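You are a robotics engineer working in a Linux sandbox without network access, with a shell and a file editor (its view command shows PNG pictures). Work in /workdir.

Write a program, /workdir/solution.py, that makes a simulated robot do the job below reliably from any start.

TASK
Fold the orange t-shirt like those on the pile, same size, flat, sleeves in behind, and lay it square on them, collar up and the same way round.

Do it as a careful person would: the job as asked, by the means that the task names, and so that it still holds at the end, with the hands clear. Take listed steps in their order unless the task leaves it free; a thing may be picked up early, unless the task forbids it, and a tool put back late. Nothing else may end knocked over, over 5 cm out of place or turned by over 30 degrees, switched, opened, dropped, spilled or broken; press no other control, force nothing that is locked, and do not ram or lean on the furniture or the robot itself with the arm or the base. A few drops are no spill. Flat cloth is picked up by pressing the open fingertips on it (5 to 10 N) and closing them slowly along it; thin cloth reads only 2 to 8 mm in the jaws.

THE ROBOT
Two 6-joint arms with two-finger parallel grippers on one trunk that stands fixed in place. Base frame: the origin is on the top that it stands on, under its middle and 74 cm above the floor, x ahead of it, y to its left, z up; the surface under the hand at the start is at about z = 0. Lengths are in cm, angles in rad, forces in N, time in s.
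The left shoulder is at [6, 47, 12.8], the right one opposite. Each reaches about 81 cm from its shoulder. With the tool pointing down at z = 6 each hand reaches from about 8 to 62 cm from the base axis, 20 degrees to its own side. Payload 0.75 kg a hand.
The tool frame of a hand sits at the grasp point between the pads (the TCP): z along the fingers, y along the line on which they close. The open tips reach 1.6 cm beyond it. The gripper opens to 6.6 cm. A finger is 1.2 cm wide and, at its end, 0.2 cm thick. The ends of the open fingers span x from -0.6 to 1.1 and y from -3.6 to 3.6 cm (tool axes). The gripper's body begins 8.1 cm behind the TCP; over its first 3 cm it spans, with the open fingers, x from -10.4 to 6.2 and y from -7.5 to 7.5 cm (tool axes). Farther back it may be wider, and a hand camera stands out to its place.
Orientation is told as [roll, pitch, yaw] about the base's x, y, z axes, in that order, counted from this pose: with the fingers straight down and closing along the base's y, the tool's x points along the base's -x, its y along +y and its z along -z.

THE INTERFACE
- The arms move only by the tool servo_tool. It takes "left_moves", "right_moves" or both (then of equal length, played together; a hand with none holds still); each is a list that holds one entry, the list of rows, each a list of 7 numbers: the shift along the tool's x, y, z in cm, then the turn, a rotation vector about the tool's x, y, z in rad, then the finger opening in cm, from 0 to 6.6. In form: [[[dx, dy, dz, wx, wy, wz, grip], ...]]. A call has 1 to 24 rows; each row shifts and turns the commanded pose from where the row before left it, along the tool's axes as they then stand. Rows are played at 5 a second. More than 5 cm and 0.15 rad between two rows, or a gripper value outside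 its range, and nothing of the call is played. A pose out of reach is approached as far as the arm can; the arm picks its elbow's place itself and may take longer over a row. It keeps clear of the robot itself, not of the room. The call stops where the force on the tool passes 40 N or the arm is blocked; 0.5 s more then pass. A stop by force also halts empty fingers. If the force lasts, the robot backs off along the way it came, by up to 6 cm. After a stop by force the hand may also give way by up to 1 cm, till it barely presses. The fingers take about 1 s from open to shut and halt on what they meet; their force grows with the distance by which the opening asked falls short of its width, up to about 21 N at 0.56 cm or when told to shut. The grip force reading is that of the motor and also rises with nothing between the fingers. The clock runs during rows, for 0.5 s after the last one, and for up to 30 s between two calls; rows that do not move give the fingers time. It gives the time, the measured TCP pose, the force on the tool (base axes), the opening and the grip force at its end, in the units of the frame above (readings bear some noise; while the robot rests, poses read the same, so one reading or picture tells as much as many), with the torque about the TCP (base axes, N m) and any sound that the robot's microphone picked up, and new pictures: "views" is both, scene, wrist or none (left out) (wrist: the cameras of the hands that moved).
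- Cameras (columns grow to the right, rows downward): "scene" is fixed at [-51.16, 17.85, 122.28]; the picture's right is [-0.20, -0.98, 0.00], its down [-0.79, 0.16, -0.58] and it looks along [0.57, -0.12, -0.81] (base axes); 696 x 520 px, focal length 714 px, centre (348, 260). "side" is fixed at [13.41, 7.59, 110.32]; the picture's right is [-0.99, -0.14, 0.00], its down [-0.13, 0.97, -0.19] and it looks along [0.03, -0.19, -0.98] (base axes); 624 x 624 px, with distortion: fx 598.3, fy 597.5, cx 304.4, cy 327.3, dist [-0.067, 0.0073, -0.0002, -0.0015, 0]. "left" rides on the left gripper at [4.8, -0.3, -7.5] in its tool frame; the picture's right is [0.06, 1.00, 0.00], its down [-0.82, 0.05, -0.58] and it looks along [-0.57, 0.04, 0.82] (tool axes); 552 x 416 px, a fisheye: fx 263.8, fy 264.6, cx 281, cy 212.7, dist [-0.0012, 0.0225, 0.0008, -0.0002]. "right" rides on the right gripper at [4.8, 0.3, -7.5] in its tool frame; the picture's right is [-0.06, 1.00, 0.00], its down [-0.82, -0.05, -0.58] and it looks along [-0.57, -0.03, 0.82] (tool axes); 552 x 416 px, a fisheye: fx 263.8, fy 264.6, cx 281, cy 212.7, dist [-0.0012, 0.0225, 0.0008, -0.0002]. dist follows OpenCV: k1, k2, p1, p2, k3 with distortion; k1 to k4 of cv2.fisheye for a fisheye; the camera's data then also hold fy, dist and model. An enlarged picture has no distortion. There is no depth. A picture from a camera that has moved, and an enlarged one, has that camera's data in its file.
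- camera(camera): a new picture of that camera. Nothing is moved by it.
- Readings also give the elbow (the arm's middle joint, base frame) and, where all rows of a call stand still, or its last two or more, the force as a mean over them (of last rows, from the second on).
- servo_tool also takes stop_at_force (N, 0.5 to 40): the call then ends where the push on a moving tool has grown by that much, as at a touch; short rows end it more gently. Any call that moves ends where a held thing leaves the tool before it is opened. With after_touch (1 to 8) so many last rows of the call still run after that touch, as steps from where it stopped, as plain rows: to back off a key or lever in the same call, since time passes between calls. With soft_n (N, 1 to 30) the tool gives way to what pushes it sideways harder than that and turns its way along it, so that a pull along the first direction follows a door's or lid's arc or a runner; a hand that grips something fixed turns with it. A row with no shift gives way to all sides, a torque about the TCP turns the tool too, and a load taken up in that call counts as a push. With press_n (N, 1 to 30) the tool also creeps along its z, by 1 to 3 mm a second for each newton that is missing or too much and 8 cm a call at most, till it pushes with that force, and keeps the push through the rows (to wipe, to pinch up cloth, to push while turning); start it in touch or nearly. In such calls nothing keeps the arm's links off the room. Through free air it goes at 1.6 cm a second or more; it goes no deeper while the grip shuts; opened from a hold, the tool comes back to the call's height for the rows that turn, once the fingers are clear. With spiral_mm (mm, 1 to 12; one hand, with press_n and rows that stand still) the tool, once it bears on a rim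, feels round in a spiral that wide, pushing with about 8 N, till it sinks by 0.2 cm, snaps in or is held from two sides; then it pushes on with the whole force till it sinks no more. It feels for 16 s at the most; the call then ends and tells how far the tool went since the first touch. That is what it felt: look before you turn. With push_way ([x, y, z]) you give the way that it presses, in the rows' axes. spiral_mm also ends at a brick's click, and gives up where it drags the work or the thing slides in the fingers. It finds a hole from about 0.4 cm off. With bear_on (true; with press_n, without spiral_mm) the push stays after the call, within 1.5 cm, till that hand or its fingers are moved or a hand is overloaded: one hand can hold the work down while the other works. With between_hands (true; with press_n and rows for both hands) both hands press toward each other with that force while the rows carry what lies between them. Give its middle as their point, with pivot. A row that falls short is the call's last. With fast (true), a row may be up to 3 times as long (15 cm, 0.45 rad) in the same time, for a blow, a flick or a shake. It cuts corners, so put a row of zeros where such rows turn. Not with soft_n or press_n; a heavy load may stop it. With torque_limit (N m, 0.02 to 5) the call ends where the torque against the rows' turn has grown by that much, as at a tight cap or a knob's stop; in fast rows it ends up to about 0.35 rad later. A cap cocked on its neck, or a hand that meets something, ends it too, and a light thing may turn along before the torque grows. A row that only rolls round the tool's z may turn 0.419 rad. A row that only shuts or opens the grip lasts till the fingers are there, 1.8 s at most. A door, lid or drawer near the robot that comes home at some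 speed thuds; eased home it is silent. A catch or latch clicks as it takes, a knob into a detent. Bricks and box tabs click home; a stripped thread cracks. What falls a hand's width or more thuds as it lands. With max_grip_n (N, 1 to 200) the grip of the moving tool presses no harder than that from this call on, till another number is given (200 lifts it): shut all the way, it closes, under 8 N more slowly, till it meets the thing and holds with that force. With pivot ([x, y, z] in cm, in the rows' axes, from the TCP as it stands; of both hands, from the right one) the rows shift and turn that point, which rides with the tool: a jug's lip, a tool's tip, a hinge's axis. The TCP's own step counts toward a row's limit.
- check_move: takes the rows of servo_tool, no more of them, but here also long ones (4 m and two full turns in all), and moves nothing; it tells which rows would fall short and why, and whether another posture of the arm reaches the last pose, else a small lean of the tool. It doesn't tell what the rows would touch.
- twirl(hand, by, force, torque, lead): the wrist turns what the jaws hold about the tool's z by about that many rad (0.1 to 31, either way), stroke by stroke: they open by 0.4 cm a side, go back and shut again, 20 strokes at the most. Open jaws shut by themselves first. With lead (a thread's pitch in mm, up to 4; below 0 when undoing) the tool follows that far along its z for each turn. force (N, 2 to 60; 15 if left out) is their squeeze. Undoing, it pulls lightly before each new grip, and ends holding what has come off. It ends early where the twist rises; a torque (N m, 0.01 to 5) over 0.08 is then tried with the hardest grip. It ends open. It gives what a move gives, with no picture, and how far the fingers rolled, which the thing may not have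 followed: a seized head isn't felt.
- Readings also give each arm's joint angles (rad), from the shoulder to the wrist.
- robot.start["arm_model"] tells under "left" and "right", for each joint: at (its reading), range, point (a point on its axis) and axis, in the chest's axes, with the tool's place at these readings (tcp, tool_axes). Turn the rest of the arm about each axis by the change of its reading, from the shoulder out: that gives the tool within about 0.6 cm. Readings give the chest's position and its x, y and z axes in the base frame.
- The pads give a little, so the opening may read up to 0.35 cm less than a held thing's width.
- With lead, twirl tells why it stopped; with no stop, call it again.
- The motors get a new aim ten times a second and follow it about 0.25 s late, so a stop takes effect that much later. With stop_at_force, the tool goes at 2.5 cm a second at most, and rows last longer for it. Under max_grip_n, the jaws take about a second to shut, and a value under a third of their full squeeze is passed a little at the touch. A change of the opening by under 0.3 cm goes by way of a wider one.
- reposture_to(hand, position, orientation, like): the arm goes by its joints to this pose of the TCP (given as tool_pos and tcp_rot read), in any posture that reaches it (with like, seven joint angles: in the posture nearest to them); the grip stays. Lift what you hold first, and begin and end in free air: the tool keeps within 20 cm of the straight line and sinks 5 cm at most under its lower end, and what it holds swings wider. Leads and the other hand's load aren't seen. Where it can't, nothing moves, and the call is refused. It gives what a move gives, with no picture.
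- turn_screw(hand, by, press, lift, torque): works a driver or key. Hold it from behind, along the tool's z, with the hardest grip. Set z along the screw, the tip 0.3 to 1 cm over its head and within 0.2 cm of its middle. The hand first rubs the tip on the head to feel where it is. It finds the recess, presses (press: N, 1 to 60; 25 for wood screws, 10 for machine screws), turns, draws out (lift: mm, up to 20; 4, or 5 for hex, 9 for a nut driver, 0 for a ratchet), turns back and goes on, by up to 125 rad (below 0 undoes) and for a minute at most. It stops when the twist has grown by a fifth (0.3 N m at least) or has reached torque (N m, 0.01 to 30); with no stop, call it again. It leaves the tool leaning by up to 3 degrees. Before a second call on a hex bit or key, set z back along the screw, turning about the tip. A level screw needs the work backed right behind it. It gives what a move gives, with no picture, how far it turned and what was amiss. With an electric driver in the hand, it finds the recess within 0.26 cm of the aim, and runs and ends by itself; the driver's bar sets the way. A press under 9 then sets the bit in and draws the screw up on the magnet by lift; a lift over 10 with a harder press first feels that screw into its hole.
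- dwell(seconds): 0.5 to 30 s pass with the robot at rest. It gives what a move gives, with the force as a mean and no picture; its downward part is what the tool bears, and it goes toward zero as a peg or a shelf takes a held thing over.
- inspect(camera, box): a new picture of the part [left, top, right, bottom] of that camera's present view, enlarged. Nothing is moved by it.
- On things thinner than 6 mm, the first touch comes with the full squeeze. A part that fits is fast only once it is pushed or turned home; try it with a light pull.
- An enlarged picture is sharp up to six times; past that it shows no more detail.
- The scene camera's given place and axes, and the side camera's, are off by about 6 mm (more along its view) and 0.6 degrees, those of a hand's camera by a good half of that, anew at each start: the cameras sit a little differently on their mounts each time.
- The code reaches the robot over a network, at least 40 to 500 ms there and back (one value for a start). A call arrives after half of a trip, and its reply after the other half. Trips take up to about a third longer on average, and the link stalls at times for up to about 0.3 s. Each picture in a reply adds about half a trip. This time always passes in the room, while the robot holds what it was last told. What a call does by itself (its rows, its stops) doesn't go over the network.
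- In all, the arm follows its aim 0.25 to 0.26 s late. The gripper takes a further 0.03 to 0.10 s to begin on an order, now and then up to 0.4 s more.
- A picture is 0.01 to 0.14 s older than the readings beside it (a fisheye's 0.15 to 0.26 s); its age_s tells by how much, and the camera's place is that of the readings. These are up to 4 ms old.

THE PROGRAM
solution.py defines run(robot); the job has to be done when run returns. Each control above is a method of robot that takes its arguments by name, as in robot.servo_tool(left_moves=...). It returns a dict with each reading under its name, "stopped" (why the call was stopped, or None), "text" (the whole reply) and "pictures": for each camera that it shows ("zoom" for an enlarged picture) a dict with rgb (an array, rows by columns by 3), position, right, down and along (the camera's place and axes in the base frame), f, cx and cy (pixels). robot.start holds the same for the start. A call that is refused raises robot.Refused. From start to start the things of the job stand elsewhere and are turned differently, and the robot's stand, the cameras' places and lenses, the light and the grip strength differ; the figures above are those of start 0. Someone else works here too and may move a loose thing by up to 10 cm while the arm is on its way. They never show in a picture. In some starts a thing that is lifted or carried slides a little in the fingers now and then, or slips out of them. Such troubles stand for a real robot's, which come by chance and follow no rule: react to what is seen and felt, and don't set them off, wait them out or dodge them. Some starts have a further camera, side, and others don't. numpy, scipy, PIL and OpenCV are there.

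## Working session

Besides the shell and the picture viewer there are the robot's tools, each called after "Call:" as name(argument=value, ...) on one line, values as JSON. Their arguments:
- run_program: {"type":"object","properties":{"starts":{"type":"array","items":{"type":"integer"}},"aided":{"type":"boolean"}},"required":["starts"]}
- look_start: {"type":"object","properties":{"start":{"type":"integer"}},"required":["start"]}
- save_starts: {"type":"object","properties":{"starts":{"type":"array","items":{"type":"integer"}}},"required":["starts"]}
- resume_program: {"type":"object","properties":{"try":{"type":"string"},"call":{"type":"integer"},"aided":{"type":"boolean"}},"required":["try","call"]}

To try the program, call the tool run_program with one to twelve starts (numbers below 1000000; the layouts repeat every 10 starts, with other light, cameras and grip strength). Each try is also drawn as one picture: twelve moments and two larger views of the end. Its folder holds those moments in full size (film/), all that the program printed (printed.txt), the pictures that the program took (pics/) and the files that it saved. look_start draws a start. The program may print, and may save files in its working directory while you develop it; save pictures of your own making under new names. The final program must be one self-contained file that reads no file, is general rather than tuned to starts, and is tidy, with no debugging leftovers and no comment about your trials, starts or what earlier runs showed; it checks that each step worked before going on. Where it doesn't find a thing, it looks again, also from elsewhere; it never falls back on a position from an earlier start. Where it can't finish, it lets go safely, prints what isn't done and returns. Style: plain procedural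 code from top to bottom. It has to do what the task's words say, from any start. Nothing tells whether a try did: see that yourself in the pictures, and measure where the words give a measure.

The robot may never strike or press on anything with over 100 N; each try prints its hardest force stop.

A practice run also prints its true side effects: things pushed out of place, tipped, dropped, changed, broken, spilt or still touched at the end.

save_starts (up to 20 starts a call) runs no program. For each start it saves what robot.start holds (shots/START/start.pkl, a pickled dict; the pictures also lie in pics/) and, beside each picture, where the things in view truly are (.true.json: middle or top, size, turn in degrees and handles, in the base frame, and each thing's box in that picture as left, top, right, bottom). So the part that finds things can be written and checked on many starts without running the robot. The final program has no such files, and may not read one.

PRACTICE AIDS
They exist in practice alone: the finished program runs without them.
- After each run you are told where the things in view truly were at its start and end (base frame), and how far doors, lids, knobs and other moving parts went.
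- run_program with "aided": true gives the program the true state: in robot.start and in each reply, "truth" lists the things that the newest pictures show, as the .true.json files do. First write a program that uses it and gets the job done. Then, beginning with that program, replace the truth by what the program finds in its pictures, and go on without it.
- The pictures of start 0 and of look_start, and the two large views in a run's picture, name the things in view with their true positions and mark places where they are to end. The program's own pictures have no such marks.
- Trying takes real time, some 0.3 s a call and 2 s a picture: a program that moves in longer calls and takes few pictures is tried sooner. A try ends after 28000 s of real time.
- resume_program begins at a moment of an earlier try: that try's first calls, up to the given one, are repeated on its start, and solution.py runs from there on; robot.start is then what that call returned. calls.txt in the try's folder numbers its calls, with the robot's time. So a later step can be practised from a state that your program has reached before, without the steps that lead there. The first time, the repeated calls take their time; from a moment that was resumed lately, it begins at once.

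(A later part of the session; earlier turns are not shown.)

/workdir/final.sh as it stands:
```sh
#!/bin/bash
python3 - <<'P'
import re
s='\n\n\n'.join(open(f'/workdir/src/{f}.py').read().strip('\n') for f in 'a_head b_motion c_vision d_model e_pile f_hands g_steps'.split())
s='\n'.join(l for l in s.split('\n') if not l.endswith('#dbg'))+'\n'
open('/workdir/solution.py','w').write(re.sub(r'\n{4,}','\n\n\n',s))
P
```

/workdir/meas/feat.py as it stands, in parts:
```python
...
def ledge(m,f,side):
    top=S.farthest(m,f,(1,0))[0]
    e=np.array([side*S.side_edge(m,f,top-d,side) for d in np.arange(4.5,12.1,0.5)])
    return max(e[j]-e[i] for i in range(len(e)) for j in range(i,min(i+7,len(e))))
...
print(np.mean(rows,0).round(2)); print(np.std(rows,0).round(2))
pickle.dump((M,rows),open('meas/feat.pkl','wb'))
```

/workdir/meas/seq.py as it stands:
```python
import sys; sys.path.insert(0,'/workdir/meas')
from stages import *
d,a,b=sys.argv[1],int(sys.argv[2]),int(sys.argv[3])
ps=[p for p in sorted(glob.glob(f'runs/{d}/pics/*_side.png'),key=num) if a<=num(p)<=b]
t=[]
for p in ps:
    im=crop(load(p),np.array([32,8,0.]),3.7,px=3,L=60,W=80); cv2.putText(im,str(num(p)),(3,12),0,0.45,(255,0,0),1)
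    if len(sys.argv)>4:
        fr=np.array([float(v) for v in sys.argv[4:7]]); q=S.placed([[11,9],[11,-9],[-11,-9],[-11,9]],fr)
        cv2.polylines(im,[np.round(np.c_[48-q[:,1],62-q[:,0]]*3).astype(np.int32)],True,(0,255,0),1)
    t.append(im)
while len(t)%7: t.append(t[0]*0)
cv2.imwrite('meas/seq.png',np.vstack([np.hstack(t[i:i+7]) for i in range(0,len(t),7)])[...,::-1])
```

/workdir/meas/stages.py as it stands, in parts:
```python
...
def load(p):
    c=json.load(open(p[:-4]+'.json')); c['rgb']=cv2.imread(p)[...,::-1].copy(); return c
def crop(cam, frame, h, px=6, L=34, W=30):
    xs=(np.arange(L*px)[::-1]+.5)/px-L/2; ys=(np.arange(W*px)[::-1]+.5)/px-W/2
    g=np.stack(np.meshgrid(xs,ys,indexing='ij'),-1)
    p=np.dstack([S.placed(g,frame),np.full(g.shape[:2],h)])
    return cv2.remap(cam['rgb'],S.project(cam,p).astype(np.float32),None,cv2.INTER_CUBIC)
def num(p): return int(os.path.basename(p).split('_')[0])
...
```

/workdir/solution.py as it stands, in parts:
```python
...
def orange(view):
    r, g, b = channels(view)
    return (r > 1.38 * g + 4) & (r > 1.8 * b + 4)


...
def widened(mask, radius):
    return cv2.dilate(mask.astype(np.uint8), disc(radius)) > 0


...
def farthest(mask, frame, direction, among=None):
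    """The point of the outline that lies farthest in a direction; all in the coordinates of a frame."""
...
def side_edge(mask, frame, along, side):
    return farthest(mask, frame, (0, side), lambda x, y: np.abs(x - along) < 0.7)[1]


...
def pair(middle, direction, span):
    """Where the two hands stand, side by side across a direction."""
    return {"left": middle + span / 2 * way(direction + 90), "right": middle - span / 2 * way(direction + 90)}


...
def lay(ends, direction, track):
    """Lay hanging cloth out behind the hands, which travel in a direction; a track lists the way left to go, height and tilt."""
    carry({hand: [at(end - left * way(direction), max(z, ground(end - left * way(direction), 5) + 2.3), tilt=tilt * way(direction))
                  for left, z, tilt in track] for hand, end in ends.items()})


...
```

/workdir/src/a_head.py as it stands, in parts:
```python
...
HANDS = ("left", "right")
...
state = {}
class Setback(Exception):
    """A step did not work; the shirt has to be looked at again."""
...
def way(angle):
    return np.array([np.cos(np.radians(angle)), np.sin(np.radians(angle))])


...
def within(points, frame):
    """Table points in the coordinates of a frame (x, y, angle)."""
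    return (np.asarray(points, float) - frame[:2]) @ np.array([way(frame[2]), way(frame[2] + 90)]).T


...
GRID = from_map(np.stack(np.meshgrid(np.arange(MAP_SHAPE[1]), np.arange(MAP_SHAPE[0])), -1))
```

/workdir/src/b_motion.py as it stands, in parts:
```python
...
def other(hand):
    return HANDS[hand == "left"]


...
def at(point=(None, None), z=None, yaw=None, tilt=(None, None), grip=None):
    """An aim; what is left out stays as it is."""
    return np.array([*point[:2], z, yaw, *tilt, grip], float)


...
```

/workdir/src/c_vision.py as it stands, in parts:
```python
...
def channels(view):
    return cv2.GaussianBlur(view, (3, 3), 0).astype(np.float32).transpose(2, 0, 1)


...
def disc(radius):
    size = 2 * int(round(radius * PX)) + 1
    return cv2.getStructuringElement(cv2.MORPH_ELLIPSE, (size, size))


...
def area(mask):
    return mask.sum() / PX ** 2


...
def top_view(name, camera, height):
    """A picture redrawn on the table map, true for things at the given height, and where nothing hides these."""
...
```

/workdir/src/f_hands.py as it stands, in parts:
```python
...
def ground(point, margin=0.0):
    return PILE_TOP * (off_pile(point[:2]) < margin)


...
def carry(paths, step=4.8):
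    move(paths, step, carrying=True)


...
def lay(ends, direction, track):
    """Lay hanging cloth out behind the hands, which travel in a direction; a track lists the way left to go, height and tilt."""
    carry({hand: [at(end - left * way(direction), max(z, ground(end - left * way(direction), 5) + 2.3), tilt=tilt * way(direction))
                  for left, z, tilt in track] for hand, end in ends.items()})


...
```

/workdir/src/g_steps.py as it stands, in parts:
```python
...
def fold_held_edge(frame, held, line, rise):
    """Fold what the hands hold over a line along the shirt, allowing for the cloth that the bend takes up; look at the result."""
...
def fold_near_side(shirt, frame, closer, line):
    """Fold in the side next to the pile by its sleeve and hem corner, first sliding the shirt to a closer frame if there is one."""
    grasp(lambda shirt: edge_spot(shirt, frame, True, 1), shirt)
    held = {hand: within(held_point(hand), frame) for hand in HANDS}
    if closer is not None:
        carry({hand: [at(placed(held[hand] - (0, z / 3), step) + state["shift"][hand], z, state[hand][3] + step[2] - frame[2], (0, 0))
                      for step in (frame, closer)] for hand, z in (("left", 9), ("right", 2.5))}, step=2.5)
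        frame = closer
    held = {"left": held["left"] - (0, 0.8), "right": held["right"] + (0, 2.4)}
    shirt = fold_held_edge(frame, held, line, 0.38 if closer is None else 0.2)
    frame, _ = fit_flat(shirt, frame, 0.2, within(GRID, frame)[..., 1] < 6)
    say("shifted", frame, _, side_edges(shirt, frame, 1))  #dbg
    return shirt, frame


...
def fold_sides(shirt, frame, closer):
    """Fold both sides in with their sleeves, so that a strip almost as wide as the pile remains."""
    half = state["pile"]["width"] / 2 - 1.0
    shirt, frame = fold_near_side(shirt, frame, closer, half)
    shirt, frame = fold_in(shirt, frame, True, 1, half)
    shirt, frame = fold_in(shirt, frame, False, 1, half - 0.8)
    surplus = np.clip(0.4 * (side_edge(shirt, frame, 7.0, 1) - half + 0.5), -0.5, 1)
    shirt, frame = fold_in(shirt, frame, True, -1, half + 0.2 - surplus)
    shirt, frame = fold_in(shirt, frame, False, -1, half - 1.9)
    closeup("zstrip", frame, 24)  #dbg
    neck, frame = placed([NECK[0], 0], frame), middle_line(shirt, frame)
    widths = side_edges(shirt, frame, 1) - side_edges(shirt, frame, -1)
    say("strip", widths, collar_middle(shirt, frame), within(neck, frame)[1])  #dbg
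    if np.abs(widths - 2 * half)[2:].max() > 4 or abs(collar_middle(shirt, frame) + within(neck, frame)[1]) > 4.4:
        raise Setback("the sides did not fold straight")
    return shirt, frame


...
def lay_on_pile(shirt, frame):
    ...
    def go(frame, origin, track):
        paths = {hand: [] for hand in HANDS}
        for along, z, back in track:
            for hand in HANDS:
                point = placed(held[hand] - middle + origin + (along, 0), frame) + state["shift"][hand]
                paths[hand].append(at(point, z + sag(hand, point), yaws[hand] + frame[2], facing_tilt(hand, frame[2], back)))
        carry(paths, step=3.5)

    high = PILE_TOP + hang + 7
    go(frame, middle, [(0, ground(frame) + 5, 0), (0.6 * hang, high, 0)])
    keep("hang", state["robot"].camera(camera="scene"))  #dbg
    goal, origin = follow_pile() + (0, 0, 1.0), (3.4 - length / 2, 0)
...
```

```bash
cd /workdir; cat > meas/wr.py <<'EOF'
import sys; sys.path.insert(0,'/workdir/meas')
from stages import *
M,rows=pickle.load(open('meas/feat.pkl','rb')); rows=np.array(rows)
A=np.c_[rows[:,4]+rows[:,5],rows[:,2]+rows[:,3],np.ones(len(rows))]; k=np.linalg.lstsq(A,rows[:,14],rcond=None)[0]; print(k,(rows[:,14]-A@k).std())
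res=[]
for name,d in M.items():
    c=load(d['a']['end']); v,_=S.top_view('side',c,5.7)
    light=cv2.GaussianBlur(S.channels(v)[0],(0,0),1.0)
    shade=light/np.maximum(cv2.morphologyEx(light,cv2.MORPH_CLOSE,S.disc(1.5)),1)
    x,y=S.within(S.GRID,d['f3']).transpose(2,0,1)
    reg=(np.abs(x+1.5)<6)&(np.abs(y)<5.5)
    r=[S.area((shade<t)&reg) for t in (0.9,0.85,0.8,0.75)]
    res.append((r[1],name,r,crop(c,d['f3'],5.7,L=28,W=26)))
res.sort(key=lambda r:-r[0])
t=[]
for _,name,r,im in res:
    cv2.putText(im,f'{name} {r[1]:.1f} {r[2]:.1f}',(3,12),0,0.42,(0,0,255),1);t.append(im)
while len(t)%10:t.append(t[0]*0)
cv2.imwrite('meas/wr.png',np.vstack([np.hstack(t[i:i+10]) for i in range(0,len(t),10)])[...,::-1])
EOF
python3 meas/wr.py; grep -n -E "def lay\(|def fold_sides|def check_stack|def is_folded|hinge = |ATTEMPTS" src/*.py
```

```text
[ 0.99679853  0.23202034 -1.95118569] 0.8586857888413149
src/a_head.py:27:ATTEMPTS = 10
src/f_hands.py:156:def lay(ends, direction, track):
src/g_steps.py:276:def fold_sides(shirt, frame, closer):
src/g_steps.py:318:        hinge = np.array([*placed([crease, 0], frame), frame[2] + 2.5])
src/g_steps.py:352:def is_folded(shirt, angle, tolerance, fill):
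src/g_steps.py:419:def check_stack():
src/g_steps.py:459:    for attempt in range(ATTEMPTS):
```

View /workdir/meas/wr.png

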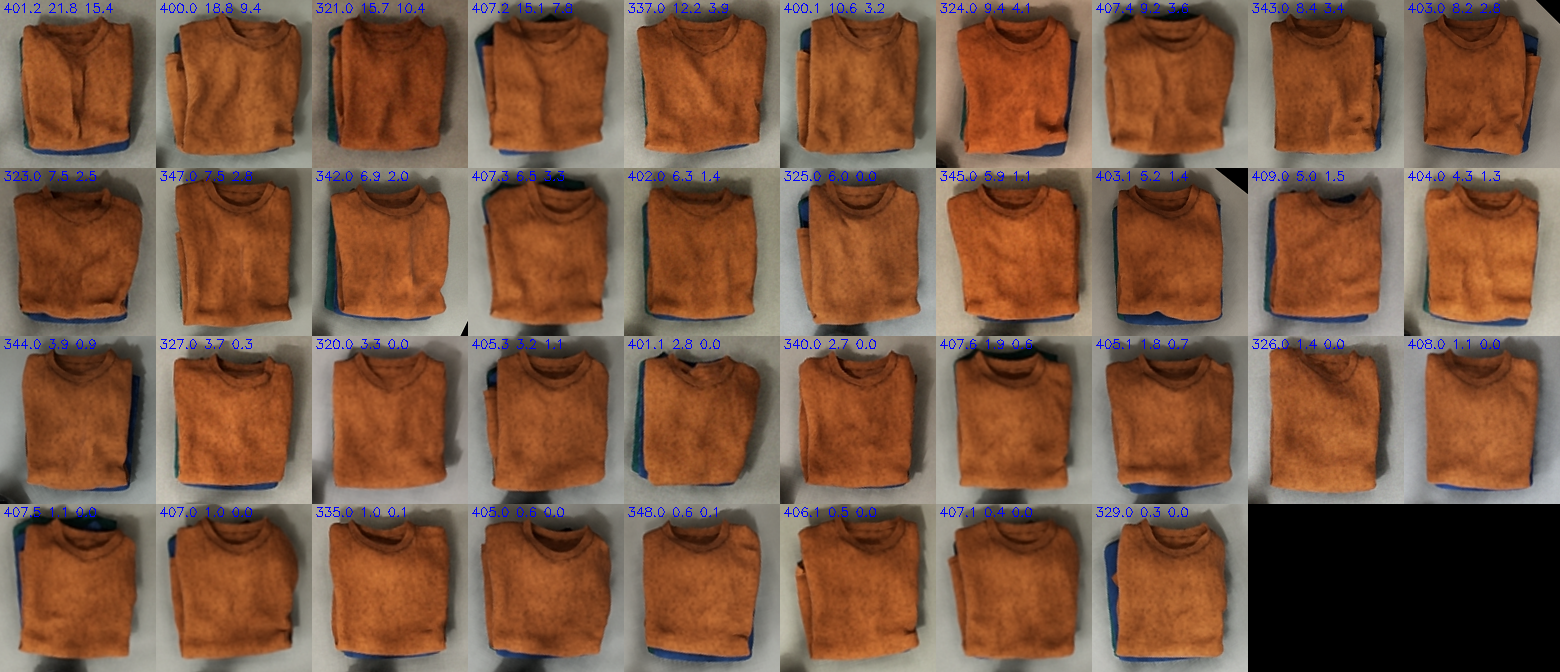

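```bash
cd /workdir; python3 - <<'EOF'
def sub(f,a,b):
    s=open(f).read(); assert s.count(a)==1,(f,a,s.count(a)); open(f,'w').write(s.replace(a,b))
F,G='src/f_hands.py','src/g_steps.py'
sub(F,'''    carry({hand: [at(end - left * way(direction), max(z, ground(end - left * way(direction), 5) + 2.3), tilt=tilt * way(direction))
                  for left, z, tilt in track] for hand, end in ends.items()})
''','''    paths = {hand: [] for hand in HANDS}
    for left, z, tilt in track:
        points = {hand: ends[hand] - left * way(direction) for hand in HANDS}
        for hand, point in points.items():
            # Both the hand and its half of the taut edge have to pass above the pile.
            edge = np.linspace(point, (point + points[other(hand)]) / 2, 12)
            below = max(ground(point, 5), *(ground(part, 1.5) for part in edge))
            paths[hand].append(at(point, max(z, below + 2.3), tilt=tilt * way(direction)))
    carry(paths)
''')
sub(G,'''"right": held["right"] + (0, 2.4)}
    shirt = fold_held_edge(frame, held, line, 0.38 if closer is None else 0.2)''','''"right": held["right"] + (0, 2.8)}
    line, rise = (line + 0.1, 0.38) if closer is None else (line - 0.5, 0.2)
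    shirt = fold_held_edge(frame, held, line, rise)''') if '''"right": held["right"] + (0, 2.4)}
    shirt = fold_held_edge''' in open(G).read() else print('MANUAL near')
sub(G,'half + 0.2 - surplus','half - 0.1 - surplus')
sub(G,'False, -1, half - 1.9)','False, -1, half - 2.3)')
sub(G,'frame[2] + 2.5])','frame[2] + 3.0])')
EOF
sed -n 232,292p src/g_steps.py; sed -n 408,470p src/g_steps.py; grep -n "lay(" src/*.py
```

```text
    tilts = {"left": state["left"][4:6] + 35 * np.sign(line) * way(frame[2] + 90), "right": np.zeros(2)}
    move(swing(ends, 2.0, tilts, rise), step=4)
    put_down(held)
    state["label"] = "side"  #dbg
    return find_shirt()


def fold_near_side(shirt, frame, closer, line):
    """Fold in the side next to the pile by its sleeve and hem corner, first sliding the shirt to a closer frame if there is one."""
    grasp(lambda shirt: edge_spot(shirt, frame, True, 1), shirt)
    held = {hand: within(held_point(hand), frame) for hand in HANDS}
    if closer is not None:
        carry({hand: [at(placed(held[hand] - (0, z / 3), step) + state["shift"][hand], z, state[hand][3] + step[2] - frame[2], (0, 0))
                      for step in (frame, closer)] for hand, z in (("left", 9), ("right", 2.5))}, step=2.5)
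        frame = closer
    held = {"left": held["left"] - (0, 0.8), "right": held["right"] + (0, 2.8)}
    line, rise = (line + 0.1, 0.38) if closer is None else (line - 0.5, 0.2)
    shirt = fold_held_edge(frame, held, line, rise)
    frame, _ = fit_flat(shirt, frame, 0.2, within(GRID, frame)[..., 1] < 6)
    say("shifted", frame, _, side_edges(shirt, frame, 1))  #dbg
    return shirt, frame


def fold_in(shirt, frame, sleeve, side, line):
    """Fold a sleeve or the lower part of a side in, until it is over a line; the other edge tells how the shirt slid."""
    for leeway in (2.3, 2.9, 3.5):
        if side * side_edge(shirt, frame, 7.0 if sleeve else -16.0, side) < line + leeway:
            break
        other_edge = side_edges(shirt, frame, -side)
        grasp(lambda shirt: edge_spot(shirt, frame, sleeve, side), shirt)
        shirt = fold_held_edge(frame, {"left": within(held_point("left"), frame)}, side * line, 0.38 if sleeve else 0.7)
        frame = along_line(frame, side_edges(shirt, frame, -side) - other_edge)
        say("shifted", frame, side_edges(shirt, frame, side))  #dbg
    return shirt, frame


def middle_line(shirt, frame):
    return along_line(frame, (side_edges(shirt, frame, 1) + side_edges(shirt, frame, -1)) / 2)


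def collar_middle(shirt, frame):
    """How far across a frame the collar lies, going by its two ends, which stand out from the shoulders."""
    return np.mean([farthest(shirt, frame, (1, 0.1 * side), lambda x, y: side * y > 1.5)[1] for side in (1, -1)])


def fold_sides(shirt, frame, closer):
    """Fold both sides in with their sleeves, so that a strip almost as wide as the pile remains."""
    half = state["pile"]["width"] / 2 - 1.0
    shirt, frame = fold_near_side(shirt, frame, closer, half)
    shirt, frame = fold_in(shirt, frame, True, 1, half)
    shirt, frame = fold_in(shirt, frame, False, 1, half - 0.8)
    surplus = np.clip(0.4 * (side_edge(shirt, frame, 7.0, 1) - half + 0.5), -0.5, 1)
    shirt, frame = fold_in(shirt, frame, True, -1, half - 0.1 - surplus)
    shirt, frame = fold_in(shirt, frame, False, -1, half - 2.3)
    closeup("zstrip", frame, 24)  #dbg
    neck, frame = placed([NECK[0], 0], frame), middle_line(shirt, frame)
    widths = side_edges(shirt, frame, 1) - side_edges(shirt, frame, -1)
    say("strip", widths, collar_middle(shirt, frame), within(neck, frame)[1])  #dbg
    if np.abs(widths - 2 * half)[2:].max() > 4 or abs(collar_middle(shirt, frame) + within(neck, frame)[1]) > 4.4:
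        raise Setback("the sides did not fold straight")
    return shirt, frame
    move({hand: [at(grip=3.5), at(z=PILE_TOP + 12)] for hand in HANDS}, step=3)


def pat_down():
    """Pat out the bulges that the fingers have left along the crease."""
    path = []
    for spot in ((-7, -4.5), (-7, 4.5), (-1, 4.5), (-1, -4.5)):
        point = placed(spot, state["pile"]["frame"]) + state["shift"]["right"]
        path += [at(point, PILE_TOP + z, bearing("right", point), (0, 0), 4) for z in (9, 3.3, 1.8, 1.8, 9, 9)]
    move({"right": path})


def check_stack():
    """See that the shirt lies folded on the pile, edge over edge, with its collar in the middle."""
    goal, pile = follow_pile(), state["pile"]
    state["label"] = "end"  #dbg
    shirt = find_shirt(PILE_TOP + 1.5)
    frame = box_around(shirt, goal[2])[0]
    _, length, width = box_around(shirt, goal[2])  #dbg
    points = within(outline(shirt), goal)
    edges = np.abs([points.max(0), points.min(0)]) - [pile["length"] / 2, pile["width"] / 2]
    closeup("zend", goal, 17)  #dbg
    say("end", within(frame[:2], goal), frame[2] - goal[2], length, width, "fill", 100 * area(shirt) / length / width, "edges", edges, "collar", collar_middle(shirt, frame))  #dbg
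    if not is_folded(shirt, goal[2], 2.1, 0.86) or abs(collar_middle(shirt, frame)) > 2.3:
        raise Setback("the fold came loose on the way to the pile")
    if np.abs(edges).max() > 2.1 or abs(frame[2] - goal[2]) > 7:
        raise Setback("the shirt does not lie square on the pile")


def fold_and_stack(again):
    step_aside()
    if "pile" not in state:
        state["label"] = "pile"  #dbg
        state["pile"] = find_pile()
    shirt = shake_out(again)
    follow_pile()
    first, second = folding_places()
    state["place"], state["second"] = first, second; say("places", first, second)  #dbg
    shirt, frame = lay_flat(shirt, first)
    shirt, frame = fold_sides(shirt, frame, second if (first != second).any() else None)
    shirt, frame = fold_in_half(shirt, frame)
    lay_on_pile(shirt, frame)
    step_aside()
    pat_down()
    step_aside(["right"])
    check_stack()


def run(robot):
    take_over(robot)
    state["cameras"] = fixed_cameras()
    if NOSIDE: state["cameras"] = ["scene"]  #dbg
    for attempt in range(ATTEMPTS):
        try:
            fold_and_stack(attempt > 0)
            print("The orange shirt lies folded on the pile.")
            return
        except (Setback, robot.Refused) as setback:
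            print(f"Attempt {attempt + 1} ended because {setback}.")
            say("SETBACK", str(setback), traceback.format_exc()[-600:])  #dbg
        with contextlib.suppress(Setback, robot.Refused):
            free_hands()
        if state["reply"]["clock"] > PATIENCE: break  #dbg
src/f_hands.py:156:def lay(ends, direction, track):
src/g_steps.py:101:    lay(pair(np.array([30, FRONT[1]]), 0, span - 1.5), 180, track)
src/g_steps.py:203:    lay(pair(placed([-20, 0], place) + (state["shift"]["left"] + state["shift"]["right"]) / 2, back, span), back,
```

```bash
cd /workdir; python3 - <<'EOF'
def sub(f,a,b):
    s=open(f).read(); assert s.count(a)==1,(f,a,s.count(a)); open(f,'w').write(s.replace(a,b))
G='src/g_steps.py'
sub(G,'''def check_stack():
    """See that the shirt lies folded on the pile, edge over edge, with its collar in the middle."""
''','''def ledge(shirt, frame):
    """How far the lower half, which ends short of the shoulders, stands out beside the upper one."""
    alongs = farthest(shirt, frame, (1, 0))[0] - np.arange(4.5, 12.1, 0.5)
    edges = np.array([[side * side_edge(shirt, frame, along, side) for side in (1, -1)] for along in alongs])
    return max((edges[k:] - edges[:-k]).max() for k in range(1, 7))


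def wrinkles(frame):
    """The area below the collar that lay in narrow shadows in the latest view."""
    light = cv2.GaussianBlur(channels(state["view"])[0], (0, 0), 1.0)
    shaded = light < 0.8 * cv2.morphologyEx(light, cv2.MORPH_CLOSE, disc(1.5))
    chest = (np.abs(within(GRID, frame) + (1.5, 0)) < (6, 5.5)).all(-1)
    return area(shaded & chest & ~widened(~orange(state["view"]), 0.6))


def check_stack():
    """See that the shirt lies folded and smooth on the pile, edge over edge, with its collar in the middle."""
''')
sub(G,'''        raise Setback("the fold came loose on the way to the pile")
''','''        raise Setback("the folded shirt does not have the shape of those on the pile")
    if ledge(shirt, frame) > 1.3:
        raise Setback("the lower half sticks out")
    if wrinkles(frame) > 7.5:
        raise Setback("the folded shirt is not smooth")
''')
sub('src/a_head.py','ATTEMPTS = 10','ATTEMPTS = 5')
EOF
./final.sh; diff old/final_a.py solution.py; python3 -m pyflakes solution.py 2>/dev/null
cat > meas/chk.py <<'EOF'
import sys; sys.path.insert(0,'/workdir/meas')
from stages import *
import solution as N
M,rows=pickle.load(open('meas/feat.pkl','rb'))
class R:
    def camera(s,camera): return {'pictures':{camera:s.c}}
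for name,d in M.items():
    r=R(); r.c=load(d['a']['end']); run=d['a']['end'].split('/pics')[0]
    N.state.update(robot=r,cameras=['side'],left=np.ones(7),right=np.ones(7),pile=dict(frame=d['fr'].copy(),length=22.8,width=19.1))
    N.follow_pile=lambda:N.state['pile']['frame']
    def fs(h): N.state['view']=N.top_view('side',r.c,h)[0]; return d['m3']
    N.find_shirt=fs
    try: N.check_stack(); res='OK'
    except N.Setback as e: res=str(e)
    w=N.wrinkles(d['f3'])
    sc=load(run+'/pics/000_scene.png'); extra=''
    later=[p for p in glob.glob(run+'/pics/*_scene.png') if 0<num(p)-num(d['a']['end'])<3]
    if later:
        N.state['view']=N.top_view('scene',load(later[0]),5.7)[0]; extra='scene wr %.1f'%N.wrinkles(d['f3'])
    print(name,'ledge %.1f wr %.1f'%(N.ledge(d['m3'],d['f3']),w),extra,'|',res)
# the lay heights for every layout
seen={}
N.carry=lambda p: seen.update(p)
for s,(fr,_) in pickle.load(open('meas/att031.pkl','rb')).items():
    N.state['pile']=dict(frame=fr,length=22.8,width=19.1)
    N.lay(N.pair(np.array([30,7.]),0,48),180,[(24, 30, 0), (12.5, 14, 0), (4, 4.5, 0), (1, 2, 0)])
    print(s,{h:[float(a[2]) for a in p] for h,p in seen.items()})
EOF
python3 meas/chk.py
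```

```text
27c27
< ATTEMPTS = 10
---
> ATTEMPTS = 5
678,679c678,686
<     carry({hand: [at(end - left * way(direction), max(z, ground(end - left * way(direction), 5) + 2.3), tilt=tilt * way(direction))
<                   for left, z, tilt in track] for hand, end in ends.items()})
---
>     paths = {hand: [] for hand in HANDS}
>     for left, z, tilt in track:
>         points = {hand: ends[hand] - left * way(direction) for hand in HANDS}
>         for hand, point in points.items():
>             # Both the hand and its half of the taut edge have to pass above the pile.
>             edge = np.linspace(point, (point + points[other(hand)]) / 2, 12)
>             below = max(ground(point, 5), *(ground(part, 1.5) for part in edge))
>             paths[hand].append(at(point, max(z, below + 2.3), tilt=tilt * way(direction)))
>     carry(paths)
928,929c935,937
<     held = {"left": held["left"] - (0, 0.8), "right": held["right"] + (0, 2.4)}
<     shirt = fold_held_edge(frame, held, line, 0.38 if closer is None else 0.2)
---
>     held = {"left": held["left"] - (0, 0.8), "right": held["right"] + (0, 2.8)}
>     line, rise = (line + 0.1, 0.38) if closer is None else (line - 0.5, 0.2)
>     shirt = fold_held_edge(frame, held, line, rise)
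962,963c970,971
<     shirt, frame = fold_in(shirt, frame, True, -1, half + 0.2 - surplus)
<     shirt, frame = fold_in(shirt, frame, False, -1, half - 1.9)
---
>     shirt, frame = fold_in(shirt, frame, True, -1, half - 0.1 - surplus)
>     shirt, frame = fold_in(shirt, frame, False, -1, half - 2.3)
994c1002
<         hinge = np.array([*placed([crease, 0], frame), frame[2] + 2.5])
---
>         hinge = np.array([*placed([crease, 0], frame), frame[2] + 3.0])
1082a1091,1105
> def ledge(shirt, frame):
>     """How far the lower half, which ends short of the shoulders, stands out beside the upper one."""
>     alongs = farthest(shirt, frame, (1, 0))[0] - np.arange(4.5, 12.1, 0.5)
>     edges = np.array([[side * side_edge(shirt, frame, along, side) for side in (1, -1)] for along in alongs])
>     return max((edges[k:] - edges[:-k]).max() for k in range(1, 7))
> 
> 
> def wrinkles(frame):
>     """The area below the collar that lay in narrow shadows in the latest view."""
>     light = cv2.GaussianBlur(channels(state["view"])[0], (0, 0), 1.0)
>     shaded = light < 0.8 * cv2.morphologyEx(light, cv2.MORPH_CLOSE, disc(1.5))
>     chest = (np.abs(within(GRID, frame) + (1.5, 0)) < (6, 5.5)).all(-1)
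>     return area(shaded & chest & ~widened(~orange(state["view"]), 0.6))
> 
> 
1084c1107
<     """See that the shirt lies folded on the pile, edge over edge, with its collar in the middle."""
---
>     """See that the shirt lies folded and smooth on the pile, edge over edge, with its collar in the middle."""
1091c1114,1118
<         raise Setback("the fold came loose on the way to the pile")
---
>         raise Setback("the folded shirt does not have the shape of those on the pile")
>     if ledge(shirt, frame) > 1.3:
>         raise Setback("the lower half sticks out")
>     if wrinkles(frame) > 7.5:
>         raise Setback("the folded shirt is not smooth")
320.0 ledge 0.1 wr 0.0  | OK
321.0 ledge 0.3 wr 10.4  | the folded shirt is not smooth
323.0 ledge 0.1 wr 2.5  | the folded shirt does not have the shape of those on the pile
324.0 ledge 0.0 wr 4.1  | OK
325.0 ledge 2.2 wr 0.0  | the folded shirt does not have the shape of those on the pile
326.0 ledge 0.2 wr 0.0  | OK
327.0 ledge 0.0 wr 0.3  | OK
329.0 ledge 0.8 wr 0.0  | OK
335.0 ledge 0.1 wr 0.1 scene wr 0.0 | OK
337.0 ledge 0.0 wr 3.9  | the folded shirt does not have the shape of those on the pile
340.0 ledge 0.1 wr 0.0  | OK
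342.0 ledge 0.1 wr 2.0  | OK
343.0 ledge 1.0 wr 3.4  | OK
344.0 ledge 0.0 wr 0.9  | OK
345.0 ledge 0.1 wr 1.1 scene wr 0.1 | the folded shirt does not have the shape of those on the pile
347.0 ledge 0.5 wr 2.8  | the folded shirt does not have the shape of those on the pile
348.0 ledge 0.1 wr 0.1  | OK
400.0 ledge 2.5 wr 9.4  | the folded shirt does not have the shape of those on the pile
400.1 ledge 2.2 wr 3.2  | the lower half sticks out
401.1 ledge 0.1 wr 0.0  | the folded shirt does not have the shape of those on the pile
401.2 ledge 0.2 wr 15.4  | the folded shirt is not smooth
402.0 ledge 0.4 wr 1.4  | OK
403.0 ledge 2.7 wr 2.8  | the folded shirt does not have the shape of those on the pile
403.1 ledge 0.4 wr 1.4  | OK
404.0 ledge 0.0 wr 1.3  | OK
405.0 ledge 0.3 wr 0.0 scene wr 0.1 | the folded shirt does not have the shape of those on the pile
405.1 ledge 0.0 wr 0.7  | the shirt does not lie square on the pile
405.3 ledge 2.2 wr 1.1 scene wr 0.0 | the lower half sticks out
406.1 ledge 1.0 wr 0.0  | OK
408.0 ledge 0.0 wr 0.0  | OK
409.0 ledge 0.2 wr 1.5 scene wr 0.0 | OK
407.0 ledge 0.9 wr 0.0  | the shirt does not lie square on the pile
407.1 ledge 1.2 wr 0.0  | the folded shirt does not have the shape of those on the pile
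407.2 ledge 0.2 wr 7.8  | the folded shirt is not smooth
407.3 ledge 0.6 wr 3.3  | the shirt does not lie square on the pile
407.4 ledge 0.3 wr 3.6 scene wr 2.0 | the folded shirt does not have the shape of those on the pile
407.5 ledge 0.6 wr 0.0 scene wr 0.0 | the shirt does not lie square on the pile
407.6 ledge 0.0 wr 0.6 scene wr 0.0 | the shirt does not lie square on the pile
400 {'left': [30.0, 14.0, 4.5, 2.3], 'right': [30.0, 14.0, 6.5, 6.5]}
401 {'left': [30.0, 14.0, 4.5, 2.3], 'right': [30.0, 14.0, 6.5, 6.5]}
402 {'left': [30.0, 14.0, 4.5, 2.3], 'right': [30.0, 14.0, 6.5, 6.5]}
403 {'left': [30.0, 14.0, 4.5, 2.3], 'right': [30.0, 14.0, 6.5, 6.5]}
404 {'left': [30.0, 14.0, 4.5, 2.3], 'right': [30.0, 14.0, 4.5, 6.5]}
405 {'left': [30.0, 14.0, 4.5, 2.3], 'right': [30.0, 14.0, 6.5, 6.5]}
406 {'left': [30.0, 14.0, 4.5, 2.3], 'right': [30.0, 14.0, 6.5, 6.5]}
408 {'left': [30.0, 14.0, 4.5, 2.3], 'right': [30.0, 14.0, 6.5, 6.5]}
409 {'left': [30.0, 14.0, 4.5, 2.3], 'right': [30.0, 14.0, 6.5, 6.5]}
407 {'left': [30.0, 14.0, 4.5, 6.5], 'right': [30.0, 14.0, 6.5, 6.5]}
```

```bash
cd /workdir; cp solution.py old/final_b5.py; cp -r src old/src_final_b; python3 -c "import ast;ast.parse(open('solution.py').read())"; grep -c dbg solution.py
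```

```text
0
```

Call:
run_program(starts=[410,411,412,413,414,415,416,417,418,419])

```text
start 410: the program ran to its end; ended at 570 s after 231 calls; force stops 0; side effects: none; picture: runs/032_start410/film.png
truly, at the start (base frame, cm): orange t-shirt middle [11.1, 21.4, 2.6], its own corners (two of the hem, then the upper outer ends) [[12.9, 20.7, 0.1], [9.5, 26.5, 0.1], [7.3, 30.1, 0.5], [17.8, 14.1, 0.1]], the middle of its top edge [11.1, 32.9, 0.1], 24% lying open; wool dryer ball middle [51.4, -43.0, 3.3], turned -94.0 degrees; shirt basket middle [25.4, 72.0, 3.8], turned 0.0 degrees; wool dryer ball middle [50.4, 73.0, 3.3], turned -93.0 degrees
truly, at the end (base frame, cm): orange t-shirt middle [20.9, -9.7, 5.5], its own corners (two of the hem, then the upper outer ends) [[25.1, -5.3, 5.9], [27.9, -7.6, 6.1], [21.8, -11.1, 5.3], [22.5, -1.3, 5.5]], the middle of its top edge [31.7, -6.6, 4.3], 28% lying open; shirt basket middle [25.4, 72.0, 3.8], turned 0.0 degrees; wool dryer ball middle [51.4, -43.0, 3.3], turned -94.0 degrees; folded blue t-shirt middle [21.4, -9.2, 3.1], turned -64.0 degrees; wool dryer ball middle [50.4, 73.0, 3.3], turned -93.0 degrees; folded teal t-shirt middle [22.1, -8.6, 1.0], turned -66.0 degrees
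Attempt 1 ended because the folded shirt is not smooth.
The orange shirt lies folded on the pile.

start 411: the program ran to its end; ended at 235 s after 93 calls; force stops 1, the hardest at 51 N; side effects: none; picture: runs/032_start411/film.png
truly, at the start (base frame, cm): orange t-shirt middle [11.1, 21.4, 2.6], its own corners (two of the hem, then the upper outer ends) [[12.9, 20.7, 0.1], [9.5, 26.5, 0.1], [7.3, 30.1, 0.5], [17.8, 14.1, 0.1]], the middle of its top edge [11.1, 32.9, 0.1], 24% lying open; wool dryer ball middle [51.4, -43.0, 3.3], turned -94.0 degrees; folded blue t-shirt middle [22.7, -12.1, 3.1], turned -59.0 degrees; folded teal t-shirt middle [23.3, -11.6, 1.0], turned -62.0 degrees
truly, at the end (base frame, cm): orange t-shirt middle [21.7, -12.8, 5.6], its own corners (two of the hem, then the upper outer ends) [[27.6, -7.7, 6.4], [32.1, -16.9, 5.9], [26.7, -12.9, 4.6], [17.9, -10.3, 5.8]], the middle of its top edge [30.5, -6.6, 4.3], 26% lying open; shirt basket middle [25.4, 72.0, 3.8], turned 0.0 degrees; wool dryer ball middle [51.4, -43.0, 3.3], turned -94.0 degrees; folded blue t-shirt middle [22.7, -12.1, 3.1], turned -59.0 degrees; folded teal t-shirt middle [23.3, -11.6, 1.0], turned -62.0 degrees; wool dryer ball middle [50.4, 73.0, 3.3], turned -93.0 degrees
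The orange shirt lies folded on the pile.

start 412: the program ran to its end; ended at 210 s after 92 calls; force stops 0; side effects: none; picture: runs/032_start412/film.png
truly, at the start (base frame, cm): orange t-shirt middle [11.1, 21.4, 2.6], its own corners (two of the hem, then the upper outer ends) [[12.9, 20.7, 0.1], [9.5, 26.5, 0.1], [7.3, 30.1, 0.5], [17.8, 14.1, 0.1]], the middle of its top edge [11.1, 32.9, 0.1], 24% lying open; wool dryer ball middle [51.4, -43.0, 3.3], turned -94.0 degrees; shirt basket middle [25.4, 72.0, 3.8], turned 0.0 degrees; folded blue t-shirt middle [18.6, -14.0, 3.1], turned -95.0 degrees; folded teal t-shirt middle [19.6, -14.2, 1.0], turned -98.0 degrees
truly, at the end (base frame, cm): orange t-shirt middle [17.9, -14.6, 5.6], its own corners (two of the hem, then the upper outer ends) [[25.1, -14.8, 5.5], [25.1, -18.0, 5.1], [18.0, -15.0, 5.7], [21.3, -8.1, 5.3]], the middle of its top edge [28.1, -16.0, 4.3], 26% lying open; shirt basket middle [25.4, 72.0, 3.8], turned 0.0 degrees; wool dryer ball middle [51.4, -43.0, 3.3], turned -94.0 degrees; folded blue t-shirt middle [18.6, -14.0, 3.1], turned -95.0 degrees; folded teal t-shirt middle [19.6, -14.2, 1.0], turned -98.0 degrees; wool dryer ball middle [50.4, 73.0, 3.3], turned -93.0 degrees
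The orange shirt lies folded on the pile.

start 413: the program ran to its end; ended at 231 s after 94 calls; force stops 0; side effects: none; picture: runs/032_start413/film.png
truly, at the start (base frame, cm): orange t-shirt middle [11.1, 21.4, 2.6], its own corners (two of the hem, then the upper outer ends) [[12.9, 20.7, 0.1], [9.5, 26.5, 0.1], [7.3, 30.1, 0.5], [17.8, 14.1, 0.1]], the middle of its top edge [11.1, 32.9, 0.1], 24% lying open; wool dryer ball middle [51.4, -43.0, 3.3], turned -94.0 degrees; shirt basket middle [25.4, 72.0, 3.8], turned 0.0 degrees; wool dryer ball middle [50.4, 73.0, 3.3], turned -93.0 degrees; folded blue t-shirt middle [20.0, -15.9, 3.1], turned -109.0 degrees; folded teal t-shirt middle [20.9, -15.7, 1.0], turned -111.0 degrees
truly, at the end (base frame, cm): orange t-shirt middle [19.9, -15.3, 5.6], its own corners (two of the hem, then the upper outer ends) [[27.7, -16.6, 5.7], [24.2, -21.6, 5.6], [22.6, -16.9, 4.6], [27.3, -10.7, 5.2]], the middle of its top edge [30.5, -19.1, 4.3], 28% lying open; shirt basket middle [25.4, 72.0, 3.8], turned 0.0 degrees; wool dryer ball middle [51.4, -43.0, 3.3], turned -94.0 degrees; folded blue t-shirt middle [20.0, -15.9, 3.1], turned -109.0 degrees; folded teal t-shirt middle [20.9, -15.7, 1.0], turned -111.0 degrees; wool dryer ball middle [50.4, 73.0, 3.3], turned -93.0 degrees
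The orange shirt lies folded on the pile.

start 414: the program ran to its end; ended at 237 s after 101 calls; force stops 0; side effects: none; picture: runs/032_start414/film.png
truly, at the start (base frame, cm): orange t-shirt middle [11.1, 21.4, 2.6], its own corners (two of the hem, then the upper outer ends) [[12.9, 20.7, 0.1], [9.5, 26.5, 0.1], [7.3, 30.1, 0.5], [17.8, 14.1, 0.1]], the middle of its top edge [11.1, 32.9, 0.1], 24% lying open; wool dryer ball middle [51.4, -43.0, 3.3], turned -94.0 degrees; folded blue t-shirt middle [16.3, -16.0, 3.1], turned -95.0 degrees; folded teal t-shirt middle [17.3, -16.2, 1.0], turned -98.0 degrees
truly, at the end (base frame, cm): orange t-shirt middle [15.8, -15.0, 5.5], its own corners (two of the hem, then the upper outer ends) [[22.2, -13.7, 5.1], [20.6, -17.3, 4.8], [18.2, -16.0, 5.5], [19.5, -8.9, 5.1]], the middle of its top edge [28.4, -14.8, 3.9], 28% lying open; shirt basket middle [25.4, 72.0, 3.8], turned 0.0 degrees; wool dryer ball middle [51.4, -43.0, 3.3], turned -94.0 degrees; folded blue t-shirt middle [16.3, -16.0, 3.1], turned -95.0 degrees; folded teal t-shirt middle [17.3, -16.2, 1.0], turned -98.0 degrees; wool dryer ball middle [50.4, 73.0, 3.3], turned -93.0 degrees
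The orange shirt lies folded on the pile.

start 415: the program ran to its end; ended at 1168 s after 504 calls; force stops 1, the hardest at 40 N; side effects: none; picture: runs/032_start415/film.png
truly, at the start (base frame, cm): orange t-shirt middle [11.1, 21.4, 2.6], its own corners (two of the hem, then the upper outer ends) [[12.9, 20.7, 0.1], [9.5, 26.5, 0.1], [7.3, 30.1, 0.5], [17.8, 14.1, 0.1]], the middle of its top edge [11.1, 32.9, 0.1], 24% lying open; wool dryer ball middle [51.4, -43.0, 3.3], turned -94.0 degrees
truly, at the end (base frame, cm): orange t-shirt middle [18.2, -4.3, 5.4], its own corners (two of the hem, then the upper outer ends) [[25.5, 0.0, 4.7], [25.1, -6.7, 6.2], [20.5, -7.6, 5.4], [17.9, 0.7, 5.1]], the middle of its top edge [29.6, -4.9, 4.3], 29% lying open; shirt basket middle [25.4, 72.0, 3.8], turned 0.0 degrees; wool dryer ball middle [51.4, -43.0, 3.3], turned -94.0 degrees; wool dryer ball middle [50.4, 73.0, 3.3], turned -93.0 degrees; folded blue t-shirt middle [18.8, -3.6, 3.1], turned -86.0 degrees
Attempt 1 ended because the shirt does not lie square on the pile.
Attempt 2 ended because the folded shirt does not have the shape of those on the pile.
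Attempt 3 ended because the cloth slipped out of the fingers.
Attempt 4 ended because the cloth slipped out of the fingers.
Attempt 5 ended because the lower half sticks out.
Not done: the orange shirt does not lie neatly folded on the pile.

start 416: the program ran to its end; ended at 206 s after 93 calls; force stops 0; side effects: none; picture: runs/032_start416/film.png
truly, at the start (base frame, cm): orange t-shirt middle [11.1, 21.4, 2.6], its own corners (two of the hem, then the upper outer ends) [[12.9, 20.7, 0.1], [9.5, 26.5, 0.1], [7.3, 30.1, 0.5], [17.8, 14.1, 0.1]], the middle of its top edge [11.1, 32.9, 0.1], 24% lying open; folded blue t-shirt middle [19.9, -13.7, 3.1], turned -85.0 degrees; folded teal t-shirt middle [21.2, -12.9, 1.0], turned -88.0 degrees; shirt basket middle [25.4, 72.0, 3.8], turned 0.0 degrees; wool dryer ball middle [50.4, 73.0, 3.3], turned -93.0 degrees
truly, at the end (base frame, cm): orange t-shirt middle [19.5, -14.5, 5.5], its own corners (two of the hem, then the upper outer ends) [[27.1, -9.2, 4.8], [26.1, -20.1, 4.5], [23.7, -20.8, 4.8], [20.3, -7.2, 5.7]], the middle of its top edge [31.1, -13.7, 4.3], 28% lying open; shirt basket middle [25.4, 72.0, 3.8], turned 0.0 degrees; wool dryer ball middle [51.4, -43.0, 3.3], turned -94.0 degrees; folded blue t-shirt middle [19.9, -13.6, 3.1], turned -86.0 degrees; folded teal t-shirt middle [21.2, -12.9, 1.0], turned -88.0 degrees; wool dryer ball middle [50.4, 73.0, 3.3], turned -93.0 degrees
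The orange shirt lies folded on the pile.

start 417: the program ran to its end; ended at 841 s after 365 calls; force stops 0; side effects: none; picture: runs/032_start417/film.png
truly, at the start (base frame, cm): orange t-shirt middle [11.1, 21.4, 2.6], its own corners (two of the hem, then the upper outer ends) [[12.9, 20.7, 0.1], [9.5, 26.5, 0.1], [7.3, 30.1, 0.5], [17.8, 14.1, 0.1]], the middle of its top edge [11.1, 32.9, 0.1], 24% lying open; wool dryer ball middle [51.4, -43.0, 3.3], turned -94.0 degrees; shirt basket middle [25.4, 72.0, 3.8], turned 0.0 degrees; wool dryer ball middle [50.4, 73.0, 3.3], turned -93.0 degrees
truly, at the end (base frame, cm): orange t-shirt middle [47.0, 14.9, 3.0], its own corners (two of the hem, then the upper outer ends) [[45.8, 13.6, 7.2], [45.8, 20.6, 1.4], [34.3, 21.6, 0.3], [50.9, 11.5, 2.2]], the middle of its top edge [52.7, 13.2, 0.4], 19% lying open; shirt basket middle [25.4, 72.0, 3.8], turned 0.0 degrees; wool dryer ball middle [51.4, -43.0, 3.3], turned -94.0 degrees; wool dryer ball middle [50.4, 73.0, 3.3], turned -93.0 degrees
Attempt 1 ended because the folded shirt does not have the shape of those on the pile.
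Attempt 2 ended because a hand could not reach its place.
Attempt 3 ended because a hand could not reach its place.
Attempt 4 ended because a hand could not reach its place.
Attempt 5 ended because a hand could not reach its place.
Not done: the orange shirt does not lie neatly folded on the pile.

start 418: the program ran to its end; ended at 827 s after 321 calls; force stops 0; side effects: none; picture: runs/032_start418/film.png
truly, at the start (base frame, cm): orange t-shirt middle [11.1, 21.4, 2.6], its own corners (two of the hem, then the upper outer ends) [[12.9, 20.7, 0.1], [9.5, 26.5, 0.1], [7.3, 30.1, 0.5], [17.8, 14.1, 0.1]], the middle of its top edge [11.1, 32.9, 0.1], 24% lying open; wool dryer ball middle [51.4, -43.0, 3.3], turned -94.0 degrees; folded blue t-shirt middle [17.0, -17.8, 3.1], turned -109.0 degrees; folded teal t-shirt middle [17.9, -17.6, 1.0], turned -111.0 degrees
truly, at the end (base frame, cm): orange t-shirt middle [43.5, 18.5, 2.0], its own corners (two of the hem, then the upper outer ends) [[48.8, 24.9, 1.0], [44.3, 2.2, 0.2], [47.5, 4.9, 2.4], [45.3, 23.3, 0.6]], the middle of its top edge [49.6, 24.8, 2.1], 28% lying open; shirt basket middle [25.4, 72.0, 3.8], turned 0.0 degrees; wool dryer ball middle [51.4, -43.0, 3.3], turned -94.0 degrees; folded blue t-shirt middle [17.0, -17.8, 3.1], turned -109.0 degrees; folded teal t-shirt middle [17.9, -17.6, 1.0], turned -111.0 degrees; wool dryer ball middle [50.4, 73.0, 3.3], turned -93.0 degrees
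Attempt 1 ended because the sides did not fold straight.
Attempt 2 ended because the folded shirt does not have the shape of those on the pile.
Attempt 3 ended because the cloth slipped out of the fingers.
Attempt 4 ended because the folded shirt does not have the shape of those on the pile.
Attempt 5 ended because the cloth slipped out of the fingers.
Not done: the orange shirt does not lie neatly folded on the pile.

start 419: the program ran to its end; ended at 249 s after 99 calls; force stops 0; side effects: none; picture: runs/032_start419/film.png
truly, at the start (base frame, cm): orange t-shirt middle [11.1, 21.4, 2.6], its own corners (two of the hem, then the upper outer ends) [[12.9, 20.7, 0.1], [9.5, 26.5, 0.1], [7.3, 30.1, 0.5], [17.8, 14.1, 0.1]], the middle of its top edge [11.1, 32.9, 0.1], 24% lying open; wool dryer ball middle [51.4, -43.0, 3.3], turned -94.0 degrees; folded blue t-shirt middle [20.3, -12.7, 3.1], turned -100.0 degrees; folded teal t-shirt middle [21.3, -12.9, 1.0], turned -103.0 degrees
truly, at the end (base frame, cm): orange t-shirt middle [19.1, -13.5, 5.7], its own corners (two of the hem, then the upper outer ends) [[28.9, -12.3, 5.8], [27.6, -18.8, 5.6], [15.9, -19.7, 5.5], [18.6, -8.8, 5.0]], the middle of its top edge [28.3, -17.0, 5.9], 24% lying open; shirt basket middle [25.4, 72.0, 3.8], turned 0.0 degrees; wool dryer ball middle [51.4, -43.0, 3.3], turned -94.0 degrees; folded blue t-shirt middle [20.3, -12.7, 3.1], turned -100.0 degrees; folded teal t-shirt middle [21.3, -12.9, 1.0], turned -103.0 degrees; wool dryer ball middle [50.4, 73.0, 3.3], turned -93.0 degrees
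The orange shirt lies folded on the pile.
```

```bash
cd /workdir; python3 meas/end31.py 032 410 411 412 413 414 415 416 419 410 410 | head -8; python3 meas/seq.py 032_start417 95 500; ls runs/032_start417/pics | grep png | tr '\n' ' ' | sed 's/.png//g'; ls -l --time-style=full-iso runs/032_start41*/printed.txt | awk '{print $7,$9}'
```

```text
410 pile [21.6 -9.5 26.6] 21.8 18.2 | shirt 23.1 x 20.0 turn 0.0 fill 0.87 edges(collar,left,crease,right) [ 0.8 -0.5 -0.6  1.6] collar off -1.6
411 pile [ 23.  -12.4  31. ] 22.2 18.3 | shirt 23.0 x 19.0 turn -0.7 fill 0.86 edges(collar,left,crease,right) [-0.1 -0.6  0.2  0.7] collar off 1.2
412 pile [ 19.1 -13.6  -5.2] 21.9 18.0 | shirt 21.3 x 19.5 turn -2.1 fill 0.90 edges(collar,left,crease,right) [-0.2 -0.7 -1.1  1.2] collar off -0.5
413 pile [ 19.  -15.6 -19.2] 21.8 18.0 | shirt 22.9 x 18.9 turn -0.1 fill 0.90 edges(collar,left,crease,right) [ 0.8  0.4 -0.8 -0.3] collar off -0.3
414 pile [ 16.  -15.2  -4.8] 22.0 18.1 | shirt 23.8 x 18.6 turn 4.8 fill 0.90 edges(collar,left,crease,right) [ 1.1  1.1 -0.  -0.8] collar off 0.9
415 pile [18.7 -3.1  4.8] 21.9 18.1 | shirt 23.0 x 20.1 turn -7.9 fill 0.88 edges(collar,left,crease,right) [ 1.2 -0.4 -0.3  2.2] collar off -0.3
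416 pile [ 19.6 -12.7   5.2] 21.7 17.9 | shirt 22.9 x 17.2 turn 0.1 fill 0.92 edges(collar,left,crease,right) [ 0.9 -0.4 -0.9 -1.3] collar off -1.7
419 pile [ 20.9 -12.5  -9.5] 21.7 18.0 | shirt 21.1 x 18.0 turn 0.0 fill 0.91 edges(collar,left,crease,right) [-0.8 -1.2 -1.   0.3] collar off -2.2
000_left 000_right 000_scene 000_side 002_side 003_left 004_right 005_side 006_left 017_side 018_right 028_side 030_right 039_side 042_side 043_side 045_left 045_right 061_side 062_left 071_side 072_left 081_side 082_left 089_side 090_left 090_right 098_side 102_side 103_left 103_right 108_side 119_side 120_side 124_left 125_right 129_side 131_side 132_left 141_side 142_right 151_side 157_side 160_side 161_side 162_left 162_right 182_left 183_right 184_side 185_left 192_side 195_side 196_right 204_side 205_left 216_side 218_right 226_side 229_side 230_scene 232_right 234_side 235_left 235_right 255_left 256_right 257_side 258_left 265_side 268_side 269_right 278_side 279_left 287_side 291_left 292_right 293_side 294_scene 296_right 298_left 303_side 304_right 314_side 316_left 323_side 327_side 328_side 329_left 329_right 348_left 349_right 350_side 351_left 356_side 357_left 364_side 365_right 372_side 373_left 384_side 386_left 393_side 396_side 397_side 398_left 398_right 18:05:47.017985477 runs/032_start410/printed.txt
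17:40:45.074052927 runs/032_start411/printed.txt
17:32:47.618074369 runs/032_start412/printed.txt
17:36:01.602065658 runs/032_start413/printed.txt
17:34:57.006068559 runs/032_start414/printed.txt
18:55:06.589852566 runs/032_start415/printed.txt
17:31:27.306077976 runs/032_start416/printed.txt
18:36:31.311400275 runs/032_start417/printed.txt
18:32:18.077914024 runs/032_start418/printed.txt
17:40:20.018054053 runs/032_start419/printed.txt
```

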